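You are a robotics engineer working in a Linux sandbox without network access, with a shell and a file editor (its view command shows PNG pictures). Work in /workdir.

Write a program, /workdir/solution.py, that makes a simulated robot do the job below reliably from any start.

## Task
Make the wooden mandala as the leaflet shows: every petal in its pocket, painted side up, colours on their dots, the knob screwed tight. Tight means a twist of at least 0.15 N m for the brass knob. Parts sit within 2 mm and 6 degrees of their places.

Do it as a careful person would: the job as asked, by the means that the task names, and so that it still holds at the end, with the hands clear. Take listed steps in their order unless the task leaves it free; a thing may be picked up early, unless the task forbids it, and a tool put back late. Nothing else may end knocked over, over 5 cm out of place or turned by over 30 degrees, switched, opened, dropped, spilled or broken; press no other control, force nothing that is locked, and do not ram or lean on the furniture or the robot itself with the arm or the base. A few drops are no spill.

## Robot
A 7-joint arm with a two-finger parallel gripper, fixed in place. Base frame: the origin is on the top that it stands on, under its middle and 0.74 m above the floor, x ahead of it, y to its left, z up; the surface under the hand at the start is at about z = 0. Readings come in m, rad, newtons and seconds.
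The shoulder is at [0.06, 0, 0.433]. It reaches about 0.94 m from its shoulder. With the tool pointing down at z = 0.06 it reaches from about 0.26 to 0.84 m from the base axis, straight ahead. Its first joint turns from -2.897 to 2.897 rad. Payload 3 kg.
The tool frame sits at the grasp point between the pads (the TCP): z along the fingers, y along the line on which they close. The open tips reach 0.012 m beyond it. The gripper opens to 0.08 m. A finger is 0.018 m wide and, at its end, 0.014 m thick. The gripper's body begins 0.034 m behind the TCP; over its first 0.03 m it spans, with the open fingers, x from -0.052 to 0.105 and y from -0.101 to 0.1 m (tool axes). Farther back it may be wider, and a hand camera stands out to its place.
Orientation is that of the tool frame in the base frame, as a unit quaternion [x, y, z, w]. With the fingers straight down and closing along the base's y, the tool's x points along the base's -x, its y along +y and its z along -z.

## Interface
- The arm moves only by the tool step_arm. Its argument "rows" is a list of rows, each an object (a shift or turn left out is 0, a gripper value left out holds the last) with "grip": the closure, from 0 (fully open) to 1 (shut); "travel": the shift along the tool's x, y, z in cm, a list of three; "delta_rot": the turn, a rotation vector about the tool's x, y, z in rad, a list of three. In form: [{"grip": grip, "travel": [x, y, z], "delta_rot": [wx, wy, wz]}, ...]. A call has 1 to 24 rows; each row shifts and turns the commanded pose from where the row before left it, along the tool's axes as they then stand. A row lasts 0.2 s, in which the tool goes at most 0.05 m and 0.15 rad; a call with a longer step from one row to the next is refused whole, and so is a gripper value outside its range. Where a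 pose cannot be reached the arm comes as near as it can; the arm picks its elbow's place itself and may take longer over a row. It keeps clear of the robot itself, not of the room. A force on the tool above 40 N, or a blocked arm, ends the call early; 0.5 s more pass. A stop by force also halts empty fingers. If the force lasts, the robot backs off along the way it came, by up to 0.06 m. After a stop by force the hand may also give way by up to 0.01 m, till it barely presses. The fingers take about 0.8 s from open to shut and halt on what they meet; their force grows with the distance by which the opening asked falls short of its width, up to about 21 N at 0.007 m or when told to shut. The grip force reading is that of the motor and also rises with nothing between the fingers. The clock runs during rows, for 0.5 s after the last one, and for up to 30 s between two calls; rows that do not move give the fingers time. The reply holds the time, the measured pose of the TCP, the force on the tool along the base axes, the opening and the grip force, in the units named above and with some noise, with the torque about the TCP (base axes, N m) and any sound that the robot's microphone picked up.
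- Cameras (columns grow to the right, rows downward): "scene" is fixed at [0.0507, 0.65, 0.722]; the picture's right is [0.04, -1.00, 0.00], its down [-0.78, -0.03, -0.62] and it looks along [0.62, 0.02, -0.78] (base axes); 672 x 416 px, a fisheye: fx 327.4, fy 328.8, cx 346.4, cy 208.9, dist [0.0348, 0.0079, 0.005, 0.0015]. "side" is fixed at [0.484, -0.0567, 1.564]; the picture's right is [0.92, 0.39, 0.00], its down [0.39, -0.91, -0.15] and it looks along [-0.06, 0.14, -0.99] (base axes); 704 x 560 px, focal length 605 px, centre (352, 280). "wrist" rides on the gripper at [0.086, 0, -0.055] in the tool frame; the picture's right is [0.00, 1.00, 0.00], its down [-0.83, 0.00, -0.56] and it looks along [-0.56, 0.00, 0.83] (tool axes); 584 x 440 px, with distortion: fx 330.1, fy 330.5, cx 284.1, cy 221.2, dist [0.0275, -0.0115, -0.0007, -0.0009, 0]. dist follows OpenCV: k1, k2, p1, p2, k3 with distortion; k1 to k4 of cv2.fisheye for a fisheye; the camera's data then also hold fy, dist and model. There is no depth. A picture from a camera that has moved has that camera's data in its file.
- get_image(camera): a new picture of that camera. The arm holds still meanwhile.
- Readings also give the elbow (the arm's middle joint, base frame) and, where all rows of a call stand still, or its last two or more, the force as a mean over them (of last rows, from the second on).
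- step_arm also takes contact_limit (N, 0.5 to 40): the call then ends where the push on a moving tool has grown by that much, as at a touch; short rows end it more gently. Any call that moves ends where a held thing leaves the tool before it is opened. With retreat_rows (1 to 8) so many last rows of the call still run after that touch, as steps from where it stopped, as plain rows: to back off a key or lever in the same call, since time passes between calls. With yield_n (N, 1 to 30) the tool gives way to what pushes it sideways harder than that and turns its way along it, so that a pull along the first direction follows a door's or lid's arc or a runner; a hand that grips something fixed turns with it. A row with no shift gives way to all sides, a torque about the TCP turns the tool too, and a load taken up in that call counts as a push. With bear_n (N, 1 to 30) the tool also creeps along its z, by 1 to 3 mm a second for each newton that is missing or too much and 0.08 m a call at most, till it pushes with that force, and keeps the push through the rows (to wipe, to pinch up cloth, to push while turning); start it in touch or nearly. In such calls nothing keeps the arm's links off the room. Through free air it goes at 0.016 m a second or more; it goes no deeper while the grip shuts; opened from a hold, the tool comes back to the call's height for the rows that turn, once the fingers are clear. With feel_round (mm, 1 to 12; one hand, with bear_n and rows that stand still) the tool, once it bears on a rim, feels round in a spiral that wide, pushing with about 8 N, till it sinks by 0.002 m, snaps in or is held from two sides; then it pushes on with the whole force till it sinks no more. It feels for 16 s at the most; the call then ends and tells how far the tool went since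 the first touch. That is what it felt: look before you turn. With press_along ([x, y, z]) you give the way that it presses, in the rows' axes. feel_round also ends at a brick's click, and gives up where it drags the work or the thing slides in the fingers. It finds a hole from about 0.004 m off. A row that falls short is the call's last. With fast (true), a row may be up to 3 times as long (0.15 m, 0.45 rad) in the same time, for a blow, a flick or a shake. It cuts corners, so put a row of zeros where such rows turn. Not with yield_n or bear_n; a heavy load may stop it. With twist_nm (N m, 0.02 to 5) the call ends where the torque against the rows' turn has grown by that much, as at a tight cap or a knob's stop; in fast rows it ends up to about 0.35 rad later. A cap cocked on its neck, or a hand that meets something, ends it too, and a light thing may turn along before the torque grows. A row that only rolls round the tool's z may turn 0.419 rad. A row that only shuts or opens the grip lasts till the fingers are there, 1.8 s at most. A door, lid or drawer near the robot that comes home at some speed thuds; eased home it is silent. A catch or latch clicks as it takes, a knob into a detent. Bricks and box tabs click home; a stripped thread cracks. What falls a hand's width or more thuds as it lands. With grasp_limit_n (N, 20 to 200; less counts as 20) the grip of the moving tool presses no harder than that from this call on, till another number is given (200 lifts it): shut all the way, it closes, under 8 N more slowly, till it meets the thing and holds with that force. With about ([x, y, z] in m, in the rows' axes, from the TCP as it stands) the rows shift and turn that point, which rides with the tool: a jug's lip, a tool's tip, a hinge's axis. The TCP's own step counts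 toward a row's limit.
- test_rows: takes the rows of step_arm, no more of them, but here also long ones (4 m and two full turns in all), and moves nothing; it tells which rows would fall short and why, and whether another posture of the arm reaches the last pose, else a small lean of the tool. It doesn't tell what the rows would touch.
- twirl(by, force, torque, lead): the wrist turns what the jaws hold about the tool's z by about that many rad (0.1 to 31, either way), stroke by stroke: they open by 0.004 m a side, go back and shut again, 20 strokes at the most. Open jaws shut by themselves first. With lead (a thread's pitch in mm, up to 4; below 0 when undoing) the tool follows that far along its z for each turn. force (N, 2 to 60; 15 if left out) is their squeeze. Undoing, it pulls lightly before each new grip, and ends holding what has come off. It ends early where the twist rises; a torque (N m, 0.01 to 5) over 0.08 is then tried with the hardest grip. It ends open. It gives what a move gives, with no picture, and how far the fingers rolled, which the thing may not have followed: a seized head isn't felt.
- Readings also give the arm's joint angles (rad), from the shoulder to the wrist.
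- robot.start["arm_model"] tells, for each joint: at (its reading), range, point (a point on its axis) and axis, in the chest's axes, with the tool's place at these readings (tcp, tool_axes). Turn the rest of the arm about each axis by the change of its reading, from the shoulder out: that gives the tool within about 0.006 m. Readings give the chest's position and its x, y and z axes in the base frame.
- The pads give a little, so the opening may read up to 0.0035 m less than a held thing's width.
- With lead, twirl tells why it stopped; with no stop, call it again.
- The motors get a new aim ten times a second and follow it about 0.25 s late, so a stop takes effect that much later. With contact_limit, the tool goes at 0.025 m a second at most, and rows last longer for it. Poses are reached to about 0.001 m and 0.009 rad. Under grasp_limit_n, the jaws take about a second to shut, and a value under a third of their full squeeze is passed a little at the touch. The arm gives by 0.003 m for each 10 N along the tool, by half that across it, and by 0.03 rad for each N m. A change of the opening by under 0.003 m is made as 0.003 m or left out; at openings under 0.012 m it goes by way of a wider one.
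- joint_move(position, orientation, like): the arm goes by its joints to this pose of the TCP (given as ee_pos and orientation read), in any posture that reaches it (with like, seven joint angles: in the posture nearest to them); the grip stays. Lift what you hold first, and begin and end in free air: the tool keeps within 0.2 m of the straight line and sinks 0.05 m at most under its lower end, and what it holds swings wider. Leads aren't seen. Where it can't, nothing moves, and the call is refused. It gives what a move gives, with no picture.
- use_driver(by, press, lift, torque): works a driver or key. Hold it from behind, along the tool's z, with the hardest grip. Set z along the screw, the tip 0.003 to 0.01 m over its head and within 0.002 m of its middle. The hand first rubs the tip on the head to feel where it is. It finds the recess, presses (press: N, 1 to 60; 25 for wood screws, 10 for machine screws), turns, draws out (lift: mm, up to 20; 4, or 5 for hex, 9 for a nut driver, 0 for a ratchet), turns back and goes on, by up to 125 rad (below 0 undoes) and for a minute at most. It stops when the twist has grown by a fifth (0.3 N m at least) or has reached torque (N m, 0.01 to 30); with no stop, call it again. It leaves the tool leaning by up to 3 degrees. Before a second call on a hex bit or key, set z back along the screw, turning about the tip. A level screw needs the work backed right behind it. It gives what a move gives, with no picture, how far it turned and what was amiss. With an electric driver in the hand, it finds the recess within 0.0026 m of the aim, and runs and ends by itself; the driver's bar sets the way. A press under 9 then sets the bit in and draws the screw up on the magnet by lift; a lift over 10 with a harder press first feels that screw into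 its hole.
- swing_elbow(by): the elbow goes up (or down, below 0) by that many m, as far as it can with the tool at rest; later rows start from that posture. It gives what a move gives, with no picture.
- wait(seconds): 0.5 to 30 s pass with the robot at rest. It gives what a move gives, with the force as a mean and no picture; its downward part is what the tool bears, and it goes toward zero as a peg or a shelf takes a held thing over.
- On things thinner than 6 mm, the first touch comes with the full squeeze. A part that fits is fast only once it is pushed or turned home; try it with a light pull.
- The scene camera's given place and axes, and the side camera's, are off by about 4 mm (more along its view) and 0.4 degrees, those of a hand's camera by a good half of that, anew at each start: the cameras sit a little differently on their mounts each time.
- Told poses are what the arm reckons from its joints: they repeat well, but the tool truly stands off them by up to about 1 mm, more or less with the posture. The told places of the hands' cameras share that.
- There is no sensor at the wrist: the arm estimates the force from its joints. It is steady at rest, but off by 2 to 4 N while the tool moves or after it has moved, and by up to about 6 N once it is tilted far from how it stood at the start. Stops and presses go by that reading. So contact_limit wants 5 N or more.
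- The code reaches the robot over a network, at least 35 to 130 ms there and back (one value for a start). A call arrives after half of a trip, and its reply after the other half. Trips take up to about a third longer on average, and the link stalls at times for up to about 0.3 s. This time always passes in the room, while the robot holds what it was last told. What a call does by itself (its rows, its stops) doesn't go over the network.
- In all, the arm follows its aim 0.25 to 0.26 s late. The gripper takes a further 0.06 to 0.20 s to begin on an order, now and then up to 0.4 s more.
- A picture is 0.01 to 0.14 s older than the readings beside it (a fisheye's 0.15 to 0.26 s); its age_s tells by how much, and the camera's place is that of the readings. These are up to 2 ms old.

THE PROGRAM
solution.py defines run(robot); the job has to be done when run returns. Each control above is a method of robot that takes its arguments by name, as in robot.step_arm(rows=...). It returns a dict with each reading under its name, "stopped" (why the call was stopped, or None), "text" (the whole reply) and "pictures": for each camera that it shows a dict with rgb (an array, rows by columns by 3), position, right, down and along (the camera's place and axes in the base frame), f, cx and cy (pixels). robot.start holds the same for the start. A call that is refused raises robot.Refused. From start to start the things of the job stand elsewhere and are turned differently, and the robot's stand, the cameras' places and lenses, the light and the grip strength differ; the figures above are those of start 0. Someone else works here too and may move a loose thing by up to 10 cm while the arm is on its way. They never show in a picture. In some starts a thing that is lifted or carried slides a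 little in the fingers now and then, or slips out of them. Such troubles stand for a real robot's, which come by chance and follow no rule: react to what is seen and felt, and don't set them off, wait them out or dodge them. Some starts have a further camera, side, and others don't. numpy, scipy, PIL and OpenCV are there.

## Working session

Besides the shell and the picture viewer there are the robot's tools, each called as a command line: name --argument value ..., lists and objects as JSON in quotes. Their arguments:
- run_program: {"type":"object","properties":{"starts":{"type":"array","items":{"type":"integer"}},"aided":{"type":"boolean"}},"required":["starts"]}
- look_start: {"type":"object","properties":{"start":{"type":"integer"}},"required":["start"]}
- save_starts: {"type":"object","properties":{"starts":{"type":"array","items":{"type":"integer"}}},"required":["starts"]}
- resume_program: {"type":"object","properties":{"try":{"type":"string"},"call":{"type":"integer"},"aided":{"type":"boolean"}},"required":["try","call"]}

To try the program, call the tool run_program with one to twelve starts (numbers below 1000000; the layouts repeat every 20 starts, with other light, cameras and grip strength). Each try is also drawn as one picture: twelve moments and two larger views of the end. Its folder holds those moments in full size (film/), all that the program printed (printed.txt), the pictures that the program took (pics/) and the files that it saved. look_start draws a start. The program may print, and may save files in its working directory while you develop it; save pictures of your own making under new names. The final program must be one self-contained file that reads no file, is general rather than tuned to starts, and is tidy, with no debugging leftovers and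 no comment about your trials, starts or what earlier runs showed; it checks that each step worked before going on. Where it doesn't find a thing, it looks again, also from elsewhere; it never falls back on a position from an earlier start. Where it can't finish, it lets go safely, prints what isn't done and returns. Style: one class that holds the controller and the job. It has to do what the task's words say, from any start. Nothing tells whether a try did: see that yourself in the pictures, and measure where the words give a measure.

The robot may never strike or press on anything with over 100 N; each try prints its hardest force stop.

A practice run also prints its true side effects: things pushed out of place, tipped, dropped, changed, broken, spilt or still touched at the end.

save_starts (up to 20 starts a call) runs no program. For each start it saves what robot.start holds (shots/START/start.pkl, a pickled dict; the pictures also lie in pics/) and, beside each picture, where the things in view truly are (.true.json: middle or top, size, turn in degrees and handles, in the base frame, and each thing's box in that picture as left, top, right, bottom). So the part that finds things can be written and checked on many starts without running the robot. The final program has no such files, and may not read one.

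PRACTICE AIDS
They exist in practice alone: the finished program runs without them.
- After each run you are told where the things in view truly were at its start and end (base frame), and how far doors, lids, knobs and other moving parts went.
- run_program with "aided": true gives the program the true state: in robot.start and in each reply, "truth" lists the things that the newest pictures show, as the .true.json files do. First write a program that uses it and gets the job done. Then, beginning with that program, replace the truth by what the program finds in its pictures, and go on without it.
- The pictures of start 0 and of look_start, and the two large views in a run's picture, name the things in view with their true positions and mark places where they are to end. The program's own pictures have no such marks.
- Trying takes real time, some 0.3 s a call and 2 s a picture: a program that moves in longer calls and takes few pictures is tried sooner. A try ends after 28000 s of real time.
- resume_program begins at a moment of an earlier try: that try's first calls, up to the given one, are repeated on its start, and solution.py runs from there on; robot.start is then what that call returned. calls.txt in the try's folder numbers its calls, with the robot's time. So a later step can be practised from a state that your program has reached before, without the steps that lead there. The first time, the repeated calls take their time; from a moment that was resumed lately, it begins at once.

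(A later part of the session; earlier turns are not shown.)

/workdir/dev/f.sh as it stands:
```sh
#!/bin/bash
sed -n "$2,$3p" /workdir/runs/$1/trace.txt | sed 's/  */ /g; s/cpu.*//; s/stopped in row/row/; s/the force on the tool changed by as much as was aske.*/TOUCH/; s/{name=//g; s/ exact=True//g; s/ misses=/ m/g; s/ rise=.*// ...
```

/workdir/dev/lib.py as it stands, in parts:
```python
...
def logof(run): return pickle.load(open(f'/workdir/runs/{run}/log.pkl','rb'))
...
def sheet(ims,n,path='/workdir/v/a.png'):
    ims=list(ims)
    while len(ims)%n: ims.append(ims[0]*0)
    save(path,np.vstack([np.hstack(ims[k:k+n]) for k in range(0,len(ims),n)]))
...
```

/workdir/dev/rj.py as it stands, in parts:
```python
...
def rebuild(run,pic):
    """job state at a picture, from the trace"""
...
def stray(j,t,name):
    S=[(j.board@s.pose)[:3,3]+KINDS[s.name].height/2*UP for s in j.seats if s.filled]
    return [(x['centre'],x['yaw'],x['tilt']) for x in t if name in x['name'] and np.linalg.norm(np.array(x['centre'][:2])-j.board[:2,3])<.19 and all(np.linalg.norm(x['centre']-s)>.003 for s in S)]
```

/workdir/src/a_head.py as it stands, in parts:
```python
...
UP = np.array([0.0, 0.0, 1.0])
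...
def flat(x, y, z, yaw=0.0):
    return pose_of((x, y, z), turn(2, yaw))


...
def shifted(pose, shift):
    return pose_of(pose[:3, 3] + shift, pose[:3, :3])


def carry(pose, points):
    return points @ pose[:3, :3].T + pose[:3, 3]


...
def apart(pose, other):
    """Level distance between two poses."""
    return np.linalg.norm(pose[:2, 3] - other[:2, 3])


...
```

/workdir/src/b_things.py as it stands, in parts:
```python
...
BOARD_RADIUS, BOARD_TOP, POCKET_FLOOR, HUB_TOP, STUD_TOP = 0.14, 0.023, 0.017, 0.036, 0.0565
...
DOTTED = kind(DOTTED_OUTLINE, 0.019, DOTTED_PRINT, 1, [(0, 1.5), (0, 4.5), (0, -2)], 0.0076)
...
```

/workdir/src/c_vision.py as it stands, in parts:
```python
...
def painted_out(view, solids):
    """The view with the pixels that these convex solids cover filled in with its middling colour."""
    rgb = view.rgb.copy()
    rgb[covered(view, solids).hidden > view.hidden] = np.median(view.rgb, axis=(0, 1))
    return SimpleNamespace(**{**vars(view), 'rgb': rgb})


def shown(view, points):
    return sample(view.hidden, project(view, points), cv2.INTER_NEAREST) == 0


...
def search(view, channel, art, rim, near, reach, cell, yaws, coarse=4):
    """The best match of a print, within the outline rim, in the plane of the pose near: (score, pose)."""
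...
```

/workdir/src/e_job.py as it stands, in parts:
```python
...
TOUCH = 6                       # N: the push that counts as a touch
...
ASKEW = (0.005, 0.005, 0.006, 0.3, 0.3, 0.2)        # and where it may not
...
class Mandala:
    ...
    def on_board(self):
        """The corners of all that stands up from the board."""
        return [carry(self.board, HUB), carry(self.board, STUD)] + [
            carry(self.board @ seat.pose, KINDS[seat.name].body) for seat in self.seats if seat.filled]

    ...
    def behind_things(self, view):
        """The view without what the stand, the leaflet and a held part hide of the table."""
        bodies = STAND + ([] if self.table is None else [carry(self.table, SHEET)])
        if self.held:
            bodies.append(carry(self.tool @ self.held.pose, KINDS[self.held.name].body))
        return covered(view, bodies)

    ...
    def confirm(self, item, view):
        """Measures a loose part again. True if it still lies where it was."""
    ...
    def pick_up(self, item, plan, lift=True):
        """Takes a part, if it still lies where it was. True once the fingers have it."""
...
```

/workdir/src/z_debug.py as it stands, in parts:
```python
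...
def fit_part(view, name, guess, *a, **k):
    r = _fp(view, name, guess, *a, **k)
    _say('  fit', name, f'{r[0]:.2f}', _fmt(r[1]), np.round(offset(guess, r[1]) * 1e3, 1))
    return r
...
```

run_program --starts '[520,521,526,527,531,532,536,538]' --aided true

```text
start 520: the program ran to its end; ended at 2169 s after 1426 calls; force stops 0; side effects: none; picture: runs/042_start520/film.png
truly, at the start (base frame, m): red petal middle [0.562, 0.503, 0.008], turned -129.0 degrees; orange petal middle [0.289, -0.259, 0.008], turned -91.0 degrees; yellow petal middle [0.732, 0.198, 0.008], turned -78.0 degrees; green petal middle [0.372, -0.176, 0.008], turned -99.0 degrees; blue petal middle [0.797, 0.306, 0.008], turned 10.0 degrees; purple petal middle [0.24, -0.04, 0.008], turned -29.0 degrees; pink petal middle [0.511, 0.371, 0.008], turned 155.0 degrees; dotted petal middle [0.434, 0.302, 0.01], turned 17.0 degrees; dotted petal middle [0.338, -0.095, 0.01], turned -91.0 degrees; dotted petal middle [0.647, 0.15, 0.01], turned 53.0 degrees; dotted petal middle [0.227, -0.184, 0.01], turned -15.0 degrees; dotted petal middle [0.621, 0.401, 0.01], turned -19.0 degrees; dotted petal middle [0.492, -0.335, 0.01], turned 22.0 degrees; dotted petal middle [0.829, 0.122, 0.01], turned -34.0 degrees; scalloped disc middle [0.177, -0.344, 0.006], turned -151.0 degrees; brass knob middle [0.391, -0.379, 0.009], turned -41.0 degrees
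truly, at the end (base frame, m): red petal middle [0.546, -0.023, 0.025], turned -45.0 degrees; orange petal middle [0.464, -0.052, 0.025], turned -97.0 degrees; yellow petal middle [0.391, -0.005, 0.025], turned -148.0 degrees; green petal middle [0.38, 0.081, 0.025], turned 161.0 degrees; blue petal middle [0.442, 0.143, 0.025], turned 109.0 degrees; purple petal middle [0.528, 0.133, 0.025], turned 58.0 degrees; pink petal middle [0.575, 0.059, 0.025], turned 7.0 degrees; dotted petal middle [0.491, 0.002, 0.027], turned -71.0 degrees; dotted petal middle [0.427, 0.042, 0.027], turned -174.0 degrees; dotted petal middle [0.481, 0.096, 0.027], turned 84.0 degrees; dotted petal middle [0.44, 0.083, 0.027], turned 135.0 degrees; dotted petal middle [0.449, 0.006, 0.027], turned -122.0 degrees; dotted petal middle [0.516, 0.074, 0.027], turned 32.0 degrees; dotted petal middle [0.521, 0.031, 0.027], turned -19.0 degrees; scalloped disc middle [0.475, 0.047, 0.042], turned 71.0 degrees; brass knob middle [0.544, -0.087, 0.014], turned 21.0 degrees
Not done; still to be fitted: knob

start 521: the program ran to its end; ended at 1696 s after 1013 calls; force stops 0; side effects: none; picture: runs/042_start521/film.png
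truly, at the start (base frame, m): red petal middle [0.356, 0.252, 0.008], turned -171.0 degrees; orange petal middle [0.271, -0.237, 0.008], turned -178.0 degrees; yellow petal middle [0.269, 0.303, 0.008], turned 108.0 degrees; green petal middle [0.371, -0.223, 0.008], turned 21.0 degrees; blue petal middle [0.472, 0.279, 0.008], turned -171.0 degrees; purple petal middle [0.276, -0.315, 0.008], turned -31.0 degrees; pink petal middle [0.382, 0.159, 0.008], turned -158.0 degrees; dotted petal middle [0.213, 0.194, 0.01], turned 80.0 degrees; dotted petal middle [0.408, -0.44, 0.01], turned 167.0 degrees; dotted petal middle [0.118, 0.34, 0.01], turned 128.0 degrees; dotted petal middle [0.126, -0.283, 0.01], turned -6.0 degrees; dotted petal middle [0.431, 0.352, 0.01], turned 141.0 degrees; dotted petal middle [0.44, -0.361, 0.01], turned -98.0 degrees; dotted petal middle [0.274, 0.196, 0.01], turned -169.0 degrees; scalloped disc middle [0.531, -0.364, 0.006], turned 60.0 degrees; brass knob middle [0.179, -0.226, 0.009], turned 123.0 degrees
truly, at the end (base frame, m): red petal middle [0.401, -0.03, 0.025], turned 0.0 degrees; orange petal middle [0.363, -0.108, 0.025], turned -52.0 degrees; yellow petal middle [0.278, -0.127, 0.025], turned -103.0 degrees; green petal middle [0.21, -0.072, 0.025], turned -155.0 degrees; blue petal middle [0.211, 0.015, 0.025], turned 154.0 degrees; purple petal middle [0.279, 0.068, 0.025], turned 102.0 degrees; pink petal middle [0.363, 0.048, 0.025], turned 51.0 degrees; dotted petal middle [0.312, 0.018, 0.027], turned 77.0 degrees; dotted petal middle [0.345, -0.051, 0.027], turned -26.0 degrees; dotted petal middle [0.252, -0.029, 0.027], turned 180.0 degrees; dotted petal middle [0.311, -0.077, 0.027], turned -77.0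 degrees; dotted petal middle [0.27, -0.067, 0.027], turned -129.0 degrees; dotted petal middle [0.345, -0.008, 0.027], turned 25.0 degrees; dotted petal middle [0.27, 0.009, 0.027], turned 128.0 degrees; scalloped disc middle [0.301, -0.029, 0.042], turned 160.0 degrees; brass knob middle [0.301, -0.03, 0.057], turned 140.0 degrees
The mandala is done.

start 526: the program ran to its end; ended at 2499 s after 1501 calls; force stops 0; side effects: none; picture: runs/042_start526/film.png
truly, at the start (base frame, m): red petal middle [0.406, 0.04, 0.008], turned -36.0 degrees; orange petal middle [0.214, -0.61, 0.008], turned -11.0 degrees; yellow petal middle [0.399, -0.167, 0.008], turned -8.0 degrees; green petal middle [0.12, -0.435, 0.008], turned -42.0 degrees; blue petal middle [0.578, -0.195, 0.008], turned -83.0 degrees; purple petal middle [-0.018, -0.317, 0.008], turned -67.0 degrees; pink petal middle [0.496, 0.082, 0.008], turned -101.0 degrees; dotted petal middle [0.358, 0.133, 0.01], turned 88.0 degrees; dotted petal middle [0.044, -0.382, 0.01], turned 153.0 degrees; dotted petal middle [0.534, -0.111, 0.01], turned -21.0 degrees; dotted petal middle [-0.117, -0.241, 0.01], turned -32.0 degrees; dotted petal middle [0.214, 0.023, 0.01], turned 14.0 degrees; dotted petal middle [0.029, -0.687, 0.01], turned -113.0 degrees; dotted petal middle [0.377, -0.064, 0.01], turned 73.0 degrees; scalloped disc middle [0.018, -0.584, 0.006], turned 43.0 degrees; brass knob middle [0.041, -0.51, 0.009], turned 117.0 degrees
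truly, at the end (base frame, m): red petal middle [0.263, -0.306, 0.025], turned -45.0 degrees; orange petal middle [0.181, -0.334, 0.025], turned -97.0 degrees; yellow petal middle [0.107, -0.288, 0.025], turned -148.0 degrees; green petal middle [0.097, -0.202, 0.025], turned 160.0 degrees; blue petal middle [0.159, -0.139, 0.025], turned 109.0 degrees; purple petal middle [0.246, -0.15, 0.025], turned 58.0 degrees; pink petal middle [0.292, -0.223, 0.025], turned 6.0 degrees; dotted petal middle [0.154, -0.195, 0.031], turned 124.0 degrees; dotted petal middle [0.166, -0.276, 0.027], turned -122.0 degrees; dotted petal middle [0.238, -0.251, 0.027], turned -19.0 degrees; dotted petal middle [0.209, -0.282, 0.027], turned -71.0 degrees; dotted petal middle [0.233, -0.209, 0.027], turned 32.0 degrees; dotted petal middle [0.144, -0.24, 0.027], turned -174.0 degrees; dotted petal middle [0.198, -0.186, 0.027], turned 84.0 degrees; scalloped disc middle [0.018, -0.584, 0.006], turned 43.0 degrees; brass knob middle [0.041, -0.51, 0.009], turned 117.0 degrees
CAP

start 527: the program ran to its end; ended at 1165 s after 721 calls; force stops 0; side effects: none; picture: runs/042_start527/film.png
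truly, at the start (base frame, m): red petal middle [0.022, 0.313, 0.008], turned -177.0 degrees; orange petal middle [0.304, -0.367, 0.008], turned -156.0 degrees; yellow petal middle [0.149, 0.37, 0.008], turned -3.0 degrees; green petal middle [0.404, -0.128, 0.008], turned -1.0 degrees; blue petal middle [0.381, 0.259, 0.008], turned -1.0 degrees; purple petal middle [0.114, -0.176, 0.008], turned 15.0 degrees; pink petal middle [0.536, 0.378, 0.008], turned 33.0 degrees; dotted petal middle [0.44, 0.336, 0.01], turned 10.0 degrees; dotted petal middle [0.214, -0.146, 0.01], turned 35.0 degrees; dotted petal middle [0.454, 0.511, 0.01], turned -11.0 degrees; dotted petal middle [0.423, -0.204, 0.01], turned -26.0 degrees; dotted petal middle [0.247, 0.261, 0.01], turned -97.0 degrees; dotted petal middle [0.328, -0.153, 0.01], turned 111.0 degrees; dotted petal middle [0.303, 0.39, 0.01], turned 160.0 degrees; scalloped disc middle [0.581, -0.336, 0.006], turned 105.0 degrees; brass knob middle [0.508, -0.184, 0.009], turned -172.0 degrees
truly, at the end (base frame, m): red petal middle [0.401, 0.071, 0.025], turned 0.0 degrees; orange petal middle [0.364, -0.008, 0.025], turned -53.0 degrees; yellow petal middle [0.279, -0.027, 0.025], turned -103.0 degrees; green petal middle [0.211, 0.027, 0.025], turned -154.0 degrees; blue petal middle [0.21, 0.114, 0.025], turned 154.0 degrees; purple petal middle [0.279, 0.168, 0.025], turned 103.0 degrees; pink petal middle [0.364, 0.149, 0.025], turned 52.0 degrees; dotted petal middle [0.271, 0.032, 0.027], turned -129.0 degrees; dotted petal middle [0.346, 0.092, 0.027], turned 26.0 degrees; dotted petal middle [0.346, 0.049, 0.027], turned -25.0 degrees; dotted petal middle [0.253, 0.07, 0.027], turned 179.0 degrees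; dotted petal middle [0.312, 0.023, 0.027], turned -77.0 degrees; dotted petal middle [0.271, 0.108, 0.027], turned 129.0 degrees; dotted petal middle [0.312, 0.118, 0.027], turned 77.0 degrees; scalloped disc middle [0.301, 0.07, 0.042], turned 142.0 degrees; brass knob middle [0.301, 0.07, 0.057], turned 54.0 degrees
The mandala is done.

start 531: the program ran to its end; ended at 1371 s after 785 calls; force stops 0; side effects: none; picture: runs/042_start531/film.png
truly, at the start (base frame, m): red petal middle [0.219, 0.298, 0.008], turned -137.0 degrees; orange petal middle [0.547, -0.221, 0.008], turned 52.0 degrees; yellow petal middle [0.1, 0.257, 0.008], turned -96.0 degrees; green petal middle [0.355, -0.122, 0.008], turned -106.0 degrees; blue petal middle [0.506, 0.367, 0.008], turned 133.0 degrees; pink petal middle [0.322, 0.296, 0.008], turned -10.0 degrees; dotted petal middle [0.407, 0.386, 0.01], turned -106.0 degrees; dotted petal middle [0.256, -0.16, 0.01], turned 13.0 degrees; dotted petal middle [0.286, 0.473, 0.01], turned 96.0 degrees; dotted petal middle [0.222, -0.292, 0.01], turned 29.0 degrees; dotted petal middle [0.236, 0.438, 0.01], turned 105.0 degrees; dotted petal middle [0.348, -0.198, 0.01], turned -22.0 degrees; dotted petal middle [0.153, 0.497, 0.01], turned -93.0 degrees; scalloped disc middle [0.401, -0.299, 0.006], turned 93.0 degrees; brass knob middle [0.311, -0.298, 0.009], turned 168.0 degrees; leaflet middle [0.564, 0.061, 0.133], turned -90.0 degrees
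truly, at the end (base frame, m): red petal middle [0.402, 0.07, 0.025], turned 0.0 degrees; orange petal middle [0.364, -0.008, 0.025], turned -51.0 degrees; yellow petal middle [0.279, -0.028, 0.025], turned -103.0 degrees; green petal middle [0.211, 0.026, 0.025], turned -155.0 degrees; blue petal middle [0.211, 0.113, 0.025], turned 154.0 degrees; purple petal middle [0.279, 0.167, 0.025], turned 103.0 degrees; pink petal middle [0.364, 0.148, 0.025], turned 51.0 degrees; dotted petal middle [0.312, 0.022, 0.027], turned -77.0 degrees; dotted petal middle [0.271, 0.108, 0.027], turned 128.0 degrees; dotted petal middle [0.346, 0.091, 0.027], turned 27.0 degrees; dotted petal middle [0.253, 0.07, 0.027], turned -180.0 degrees; dotted petal middle [0.345, 0.049, 0.027], turned -26.0 degrees; dotted petal middle [0.271, 0.031, 0.027], turned -129.0 degrees; dotted petal middle [0.313, 0.118, 0.027], turned 77.0 degrees; scalloped disc middle [0.302, 0.07, 0.042], turned -143.0 degrees; brass knob middle [0.301, 0.07, 0.057], turned 106.0 degrees
The mandala is done.

start 532: the program ran to its end; ended at 2723 s after 1501 calls; force stops 0; side effects: none; picture: runs/042_start532/film.png
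truly, at the start (base frame, m): red petal middle [0.36, 0.235, 0.008], turned 134.0 degrees; orange petal middle [0.113, -0.578, 0.008], turned 129.0 degrees; yellow petal middle [0.594, 0.003, 0.008], turned -127.0 degrees; green petal middle [0.136, -0.474, 0.008], turned 20.0 degrees; blue petal middle [0.495, -0.05, 0.008], turned -53.0 degrees; purple petal middle [-0.055, -0.199, 0.008], turned -51.0 degrees; pink petal middle [0.309, 0.104, 0.008], turned 34.0 degrees; dotted petal middle [0.444, -0.076, 0.01], turned -41.0 degrees; dotted petal middle [0.111, -0.28, 0.01], turned -171.0 degrees; dotted petal middle [0.453, 0.072, 0.01], turned 125.0 degrees; dotted petal middle [-0.113, -0.319, 0.01], turned -46.0 degrees; dotted petal middle [0.381, 0.059, 0.01], turned 21.0 degrees; dotted petal middle [-0.007, -0.367, 0.01], turned -44.0 degrees; dotted petal middle [0.647, -0.156, 0.01], turned -87.0 degrees; scalloped disc middle [0.195, -0.387, 0.006], turned 45.0 degrees; brass knob middle [-0.003, -0.438, 0.009], turned -163.0 degrees
truly, at the end (base frame, m): red petal middle [0.333, -0.235, 0.025], turned -45.0 degrees; orange petal middle [0.251, -0.265, 0.025], turned -97.0 degrees; yellow petal middle [-0.143, -0.325, 0.008], turned -103.0 degrees; green petal middle [0.167, -0.131, 0.025], turned 161.0 degrees; blue petal middle [0.229, -0.07, 0.025], turned 109.0 degrees; purple petal middle [0.316, -0.08, 0.025], turned 58.0 degrees; pink petal middle [0.362, -0.153, 0.025], turned 7.0 degrees; dotted petal middle [0.214, -0.17, 0.027], turned -174.0 degrees; dotted petal middle [-0.146, -0.325, 0.026], turned -127.0 degrees; dotted petal middle [0.228, -0.13, 0.027], turned 134.0 degrees; dotted petal middle [0.278, -0.21, 0.027], turned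 -70.0 degrees; dotted petal middle [0.309, -0.181, 0.027], turned -19.0 degrees; dotted petal middle [0.304, -0.139, 0.027], turned 32.0 degrees; dotted petal middle [0.268, -0.116, 0.027], turned 84.0 degrees; scalloped disc middle [0.195, -0.387, 0.006], turned 45.0 degrees; brass knob middle [-0.003, -0.438, 0.009], turned -163.0 degrees
CAP

start 536: the program ran to its end; ended at 1231 s after 722 calls; force stops 0; side effects: none; picture: runs/042_start536/film.png
truly, at the start (base frame, m): red petal middle [0.02, 0.275, 0.008], turned 39.0 degrees; orange petal middle [0.287, -0.348, 0.008], turned 141.0 degrees; yellow petal middle [0.378, 0.404, 0.008], turned -110.0 degrees; green petal middle [0.388, -0.132, 0.008], turned -68.0 degrees; blue petal middle [0.254, 0.454, 0.008], turned -164.0 degrees; purple petal middle [0.108, -0.15, 0.008], turned 28.0 degrees; pink petal middle [0.387, 0.286, 0.008], turned -122.0 degrees; dotted petal middle [0.22, 0.264, 0.01], turned 118.0 degrees; dotted petal middle [0.463, -0.248, 0.01], turned -123.0 degrees; dotted petal middle [0.054, 0.371, 0.01], turned -74.0 degrees; dotted petal middle [0.173, -0.241, 0.01], turned 7.0 degrees; dotted petal middle [0.262, 0.341, 0.01], turned -156.0 degrees; dotted petal middle [0.244, -0.126, 0.01], turned 110.0 degrees; dotted petal middle [0.17, 0.564, 0.01], turned 119.0 degrees; scalloped disc middle [0.37, -0.232, 0.006], turned -167.0 degrees; brass knob middle [0.571, -0.246, 0.009], turned 135.0 degrees
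truly, at the end (base frame, m): red petal middle [0.402, 0.07, 0.025], turned 0.0 degrees; orange petal middle [0.364, -0.009, 0.025], turned -53.0 degrees; yellow petal middle [0.279, -0.026, 0.025], turned -104.0 degrees; green petal middle [0.211, 0.028, 0.025], turned -155.0 degrees; blue petal middle [0.213, 0.116, 0.025], turned 153.0 degrees; purple petal middle [0.281, 0.169, 0.025], turned 102.0 degrees; pink petal middle [0.366, 0.148, 0.025], turned 50.0 degrees; dotted petal middle [0.272, 0.109, 0.027], turned 127.0 degrees; dotted petal middle [0.347, 0.049, 0.027], turned -27.0 degrees; dotted petal middle [0.271, 0.034, 0.027], turned -129.0 degrees; dotted petal middle [0.314, 0.118, 0.027], turned 76.0 degrees; dotted petal middle [0.313, 0.023, 0.027], turned -78.0 degrees; dotted petal middle [0.254, 0.072, 0.027], turned 179.0 degrees; dotted petal middle [0.346, 0.091, 0.027], turned 25.0 degrees; scalloped disc middle [0.302, 0.071, 0.042], turned -38.0 degrees; brass knob middle [0.302, 0.071, 0.057], turned -151.0 degrees
The mandala is done.

start 538: the program ran to its end; ended at 1316 s after 821 calls; force stops 0; side effects: none; picture: runs/042_start538/film.png
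truly, at the start (base frame, m): red petal middle [0.501, 0.235, 0.008], turned -72.0 degrees; orange petal middle [0.117, -0.204, 0.008], turned -42.0 degrees; yellow petal middle [0.586, 0.306, 0.008], turned -109.0 degrees; green petal middle [0.317, -0.143, 0.008], turned -124.0 degrees; blue petal middle [0.757, 0.164, 0.008], turned 60.0 degrees; purple petal middle [0.186, -0.015, 0.008], turned -56.0 degrees; pink petal middle [0.677, 0.203, 0.008], turned 79.0 degrees; dotted petal middle [0.363, 0.298, 0.01], turned 89.0 degrees; dotted petal middle [0.347, -0.252, 0.01], turned -155.0 degrees; dotted petal middle [0.59, 0.161, 0.01], turned -146.0 degrees; dotted petal middle [0.238, -0.248, 0.01], turned 167.0 degrees; dotted petal middle [0.641, 0.125, 0.01], turned -29.0 degrees; dotted petal middle [0.307, -0.358, 0.01], turned -60.0 degrees; dotted petal middle [0.55, 0.422, 0.01], turned -33.0 degrees; scalloped disc middle [0.216, -0.419, 0.006], turned -138.0 degrees; brass knob middle [0.25, -0.173, 0.009], turned 117.0 degrees
truly, at the end (base frame, m): red petal middle [0.475, -0.023, 0.025], turned -45.0 degrees; orange petal middle [0.392, -0.053, 0.025], turned -95.0 degrees; yellow petal middle [0.318, -0.006, 0.025], turned -147.0 degrees; green petal middle [0.309, 0.081, 0.025], turned 161.0 degrees; blue petal middle [0.371, 0.143, 0.025], turned 109.0 degrees; purple petal middle [0.457, 0.132, 0.025], turned 58.0 degrees; pink petal middle [0.503, 0.059, 0.025], turned 7.0 degrees; dotted petal middle [0.409, 0.096, 0.027], turned 84.0 degrees; dotted petal middle [0.378, 0.007, 0.027], turned -123.0 degrees; dotted petal middle [0.355, 0.042, 0.027], turned -174.0 degrees; dotted petal middle [0.445, 0.074, 0.027], turned 32.0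 degrees; dotted petal middle [0.42, 0.001, 0.027], turned -71.0 degrees; dotted petal middle [0.369, 0.083, 0.027], turned 135.0 degrees; dotted petal middle [0.45, 0.031, 0.027], turned -19.0 degrees; scalloped disc middle [0.404, 0.048, 0.042], turned -61.0 degrees; brass knob middle [0.404, 0.048, 0.057], turned 24.0 degrees
The mandala is done.
```

```bash
cd /workdir; cat > dev/g.sh <<'EOF'
#!/bin/bash
W=230 /workdir/dev/f.sh $1 $2 $3 | grep "DROP\|< locate\|> pick_up\|shut\|held thing\|< verify\|< fit\|confirm.*False\|TOUCH" | sed 's/> pick_up.*{cost/> pick_up {cost/; s/ pose=//; s/opening.*//; s/< locate =/L/; s/> pick_up {cost=/P /; s/grip=//; s/width=/w/; s/< verify = True/V/; s/< fit = True//; s/\.[0-9]\b//g; s/- confirm.*/CONF/; s/call .*TOUCH/TOUCH/; s/call .*held thing.*/SLIP/; s/dotted/d/' | cut -c1-70 | tr '\n' ' ' | sed 's/  */ /g; s/ V /\n/g'; echo
EOF
chmod +x dev/g.sh; for r in 520 526 532; do echo == $r; grep -n DROP runs/042_start$r/trace.txt | sed 's/  */ /g' | cut -c1-110; done; n=$(grep -n "DROP knob" runs/042_start520/trace.txt | cut -d: -f1); dev/g.sh 042_start520 $n 9999 | cut -c1-700;  n=$(grep -n "DROP dotted" runs/042_start526/trace.txt | head -1| cut -d: -f1); dev/g.sh 042_start526 $n 9999 | cut -c1-800 | tail -4;  n=$(grep -n "DROP dotted" runs/042_start532/trace.txt | head -1| cut -d: -f1); dev/g.sh 042_start532 $n 9999 | cut -c1-700 | head -9
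```

```text
== 520
110: DROP yellow r 0.01 [([-28.0, -23.0, 31.0], 180)]
558: DROP dotted r 0.072 [([39.0, 66.0, 43.0], 0)]
617: DROP dotted r 0.097 [([94.0, 56.0, 34.0], 90)]
994: DROP disc r 0.007 [([7.0, 1.0, 59.0], 42)]
2385: DROP knob r 0.113 [([69.0, -135.0, 14.0], 86)]
== 526
186: DROP red r 0.089 [([85.0, -55.0, 30.0], 0)]
382: DROP dotted r 0.044 [([-55.0, 63.0, 34.0], 90)]
509: DROP dotted r 0.052 [([-37.0, 40.0, 31.0], 116)]
== 532
174: DROP orange r 0.103 [([-10.0, -112.0, 31.0], 0)]
476: DROP dotted r 0.092 [([-86.0, -52.0, 43.0], 0)]
 DROP knob r 0.113 [([69, -135, 14], 86)] L knob<546 -94 14 y-155 l90> m1} L knob<541 -86 0 y0 l0> m2} L None < fit = False L None < fit = False L knob<546 -94 14 y-157 l90> m2} L None < fit = False L knob<546 -94 14 y-152 l90> m2} L None < fit = False 
L d<-117 -240 0 y-32 l0> m0} P 2.596 <1 0 19 y180 l180> w0.023 shut 0.0224 20 TOUCH TOUCH TOUCH TOUCH L d<5 -345 0 y135 l0> m0} P 2.457 <1 0 19 y-0 l180> w0.023 shut 0.0224 21
L d<162 -191 34 y125 l115> m1} L d<539 -74 0 y44 l0> m0} P 2.304 <1 0 19 y180 l180> w0.023 shut 0.0224 21
L d<28 -687 0 y-113 l0> m0} P 2.37 <4 0 19 y180 l180> w0.023 shut 0.0224 21 SLIP L d<59 -668 0 y-115 l0> m0} P 2.285 <4 0 19 y180 l180> w0.023 shut 0.0224 20 TOUCH TOUCH TOUCH TOUCH L d<6 -345 0 y135 l0> m0} P 2.579 <1 0 19 y-0 l180> w0.023 shut 0.0224 20
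L d<163 -191 31 y126 l110> m2} L None < fit = False L d<160 -192 43 y-47 l157> m2} P 7.825 <-4 3 0 y166 l34> w0.02827 CONF L None < fit = False L None < fit = False L None < fit = False L None < fit = False L None < fit = False L None < fit = False L None < fit = False L d<163 -191 21 y124 l116> m1} L d<158 -190 47 y134 l145> m2} P 3.177 <-3 0 9 y178 l34> w0.02964 CONF L None < fit = False 
 DROP d r 0.092 [([-86, -52, 43], 0)] L d<443 -76 0 y-40 l0> m0} P 2.105 <1 0 19 y180 l180> w0.023 shut 0.0226 20
L d<379 58 0 y20 l0> m0} P 2.279 <1 0 21 y180 l162> w0.023 shut 0.0227 20
L d<646 -156 0 y-86 l0> m0} P 3.268 <-3 -0 17 y-3 l138> w0.02305 shut 0.023 16 TOUCH L d<507 -14 0 y-177 l0> m0} P 2.049 <1 0 19 y-0 l180> w0.023 shut 0.0226 19
L d<452 71 0 y124 l0> m0} P 2.199 <1 0 19 y180 l180> w0.023 shut 0.0226 19 TOUCH TOUCH < verify = False L d<229 -130 20 y134 l5> m0} P 2.678 <1 0 20 y180 l171> w0.023 shut 0.0227 20 TOUCH TOUCH
L d<-8 -366 0 y-44 l0> m0} P 2.287 <1 0 19 y180 l180> w0.023 shut 0.0226 20
L d<-114 -318 0 y-46 l0> m0} P 2.499 <1 0 19 y180 l180> w0.023 shut 0.0226 19
L None < fit = False < verify = False L yellow<171 -213 25 y-170 l140> m0} L yellow<174 -217 33 y-149 l156> m1} P 6.781 <-1 -3 -1 y-81 l23> w0.06294 shut 0.0608 19 L yellow<-1 -296 16 y-103 l180> m0} L yellow<-0 -296 16 y-102 l180> m1} L yellow<-1 -297 16 y-101 l180> m2} P 3.142 <-3 1 0 y-153 l8> w0.04246 shut 0.042 19 TOUCH L yellow<-146 -324 21 y-102 l166> m0} L yellow<-146 -323 24 y-101 l156> m1} P 2.407 <-3 -0 8 y173 l23> w0.04489 CONF L yellow<-144 -325 16 y-102 l180> m1} L yellow<-146 -324 24 y-100 l158> m2} P 2.957 <-2 -1 7 y-177 l42> w0.04479 shut 0.0419 20 TOUCH L yellow<-0 -298 16 y-104 l180> m0} L yellow<0 -299 20 y-105 l166> m1} L yellow<-3 -299 27 y-97 l140> m2} P 4.856 <1 -3 7 
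```

```bash
cd /workdir/dev; export OMP_NUM_THREADS=1 OPENBLAS_NUM_THREADS=1; W=150 ./f.sh 042_start532 476 520 | head -14; cat > x5.py <<'EOF'
from rj import *
run='042_start532'; L=logof(run)
T=open(f'/workdir/runs/{run}/trace.txt').read().split('\n')
pics=[]; pic=None
for k,l in enumerate(T):
    if l.strip().startswith('pic'): pic=int(l.split()[1])
    if k>475 and 'note_stray' in l and 'dotted' in l and len(pics)<6: pics.append(pic)
ims=[]
for p in pics:
    j,view,t=rebuild((run,L),p); s=stray(j,t,'dotted')
    v=j.behind_things(view); bare=painted_out(v,j.on_board())
    c,y,_=s[0]; true=flat(c[0],c[1],c[2]-.0095,np.radians(y))
    sh,pose=fit_part(v,'dotted',true,ASKEW,(8,4,2))
    yaws=np.linspace(0,2*np.pi,42,endpoint=False)
    best=[search(bare,grey,DOTTED.art,DOTTED.outline,shifted(j.board,h*UP),BOARD_RADIUS+.01,.0015,yaws,2.5) for h in (.012,.024,.036,.046)]
    print(p,s[0],'share at truth %.2f shown %.2f'%(sh,shown(v,carry(true,DOTTED.art.points)).mean()),[(round(b[0],2),round(apart(b[1],true),3)) for b in best])
    ims.append(cv2.resize(bare.rgb*(1-.3*bare.hidden[...,None]),None,fx=.6,fy=.6))
sheet(ims[:3],3)
EOF
python x5.py
```

```text
 DROP dotted r 0.092 [([-86.0, -52.0, 43.0], 0)]
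 - travel [-0.558 0.453 -0.031 2.704 2.456 0.02 -0.011] = False 
 < insert = False 
 - note_stray view view dotted = None 
 - note_parts view dotted True = None dotted*(444,-76) dotted*(380,59) dotted(457,57) dotted*(646,-156) disc*(194,-387) knob*(-4,-439) dotted(-0,-369)
 < locate = dotted pose=<443.7 -76.0 0.2 y-40.7 l0.0> m0} 
 - next_step dotted pose=<443.7 -76.0 0.2 y-40.7 l0.0> m0} = {cost=2.105 grip=<1.5 0.0 19.6 y180.0 l180.0> width=0.023 opening=0.036 pose=<213.5 -170.
 > pick_up dotted pose=<443.7 -76.0 0.2 y-40.7 l0.0> m0} {cost=2.105 grip=<1.5 0.0 19.6 y180.0 l180.0> width=0.023 opening=0.036 pose=<213.5 -170.1 17
 - confirm dotted pose=<444.0 -75.9 0.2 y-40.6 l0.0> m0} view = True 
 shut 0.0226 20.1
 < pick_up = True <1.6 0.0 18.8 y179.7 l179.8> 
 > insert {cost=2.105 grip=<1.5 0.0 19.6 y180.0 l180.0> width=0.023 opening=0.036 pose=<213.5 -170.1 17.4 y-173.6 l0.0>
 - track_held view = True <3.1 0.5 19.1 y-180.0 l178.2> world <215.2 -170.2 69.5 y-173.6 l1.7> 
 - close_in <210.3 -170.0 44.0 y6.4 l178.3> = True [ 0.29 -0.15 0.13 1.7 -1.65 -1.57] 
53 ([0.176, -0.217, 0.043], -171.0, 0) share at truth 1.00 shown 1.00 [(0.54, np.float64(0.032)), (0.54, np.float64(0.028)), (0.53, np.float64(0.026)), (0.52, np.float64(0.025))]
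70 ([0.176, -0.217, 0.043], -171.0, 0) share at truth 1.00 shown 0.68 [(0.88, np.float64(0.098)), (0.8, np.float64(0.102)), (0.61, np.float64(0.107)), (0.5, np.float64(0.108))]
74 ([0.176, -0.217, 0.043], -171.0, 0) share at truth 0.00 shown 0.00 [(0.58, np.float64(0.177)), (0.58, np.float64(0.174)), (0.57, np.float64(0.167)), (0.55, np.float64(0.17))]
75 ([0.176, -0.217, 0.043], -171.0, 0) share at truth 1.00 shown 0.32 [(0.57, np.float64(0.208)), (0.57, np.float64(0.176)), (0.56, np.float64(0.177)), (0.55, np.float64(0.177))]
87 ([0.176, -0.217, 0.043], -171.0, 0) share at truth 0.00 shown 0.00 [(0.53, np.float64(0.168)), (0.53, np.float64(0.166)), (0.53, np.float64(0.165)), (0.52, np.float64(0.17))]
92 ([0.176, -0.217, 0.043], -171.0, 0) share at truth 0.00 shown 0.00 [(0.59, np.float64(0.21)), (0.58, np.float64(0.201)), (0.57, np.float64(0.193)), (0.55, np.float64(0.185))]
```

View /workdir/v/a.png

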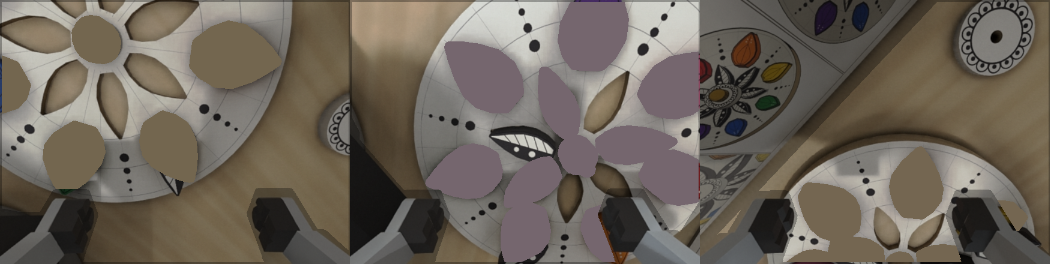

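```bash
cd /workdir; ls; ls dev src; wc -l src/*; cat dev/mk.sh
```

```text
__pycache__
dev
pics
runs
shots
solution.py
src
start0
v
dev:
EXP.py
EXP_board.py
EXP_drops.py
EXP_probe.py
EXP_tumble.py
RUN
b1.py
b2.py
b3.py
b4.py
b5.py
ba18.pkl
cal18.pkl
cam.py
crop.py
ev.sh
exp_head.py
f.sh
foot.pkl
g.sh
g1.py
g2.py
g3.py
g4.py
h1.py
h2.py
h3.py
k1.py
k10.py
k2.py
k3.py
k4.py
k5.py
k6.py
k7.py
k8.py
k9.py
kin.py
knobs.pkl
layouts.pkl
leafs.pkl
lib.py
m18.py
mk.sh
o1.txt
o2.txt
p1.py
p2.py
p3.py
p4.py
p5.py
p6.py
p7.py
pocket0.npy
pocket1.npy
prints.pkl
probe.pkl
q1.py
q2.py
q3.py
rj.py
s1.py
s2.py
s3.py
sheet.py
show.py
src_bak1
src_bak2
t1.py
t10.py
t11.py
t12.py
t13.py
t2.py
t3.py
t4.py
t5.py
t6.py
t7.py
t8.py
t9.py
tr.sh
u1.py
u10.py
u11.py
u2.py
u3.py
u4.py
u5.py
u6.py
u7.py
u8.py
u9.py
w1.py
w2.py
w3.py
w4.py
w5.py
w6.py
w7.py
w8.py
x1.py
x2.py
x3.py
x4.py
x5.py

src:
a_head.py
b_things.py
c_vision.py
d_arm.py
e_job.py
z_debug.py
    84 src/a_head.py
   124 src/b_things.py
   366 src/c_vision.py
   311 src/d_arm.py
   936 src/e_job.py
    91 src/z_debug.py
  1912 total
#!/bin/bash
cd /workdir/src
if [ "$1" = final ]; then cat [a-y]_*.py > ../solution.py; else cat [a-z]_*.py > ../solution.py; fi
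python -m py_compile ../solution.py && wc -l ../solution.py
```

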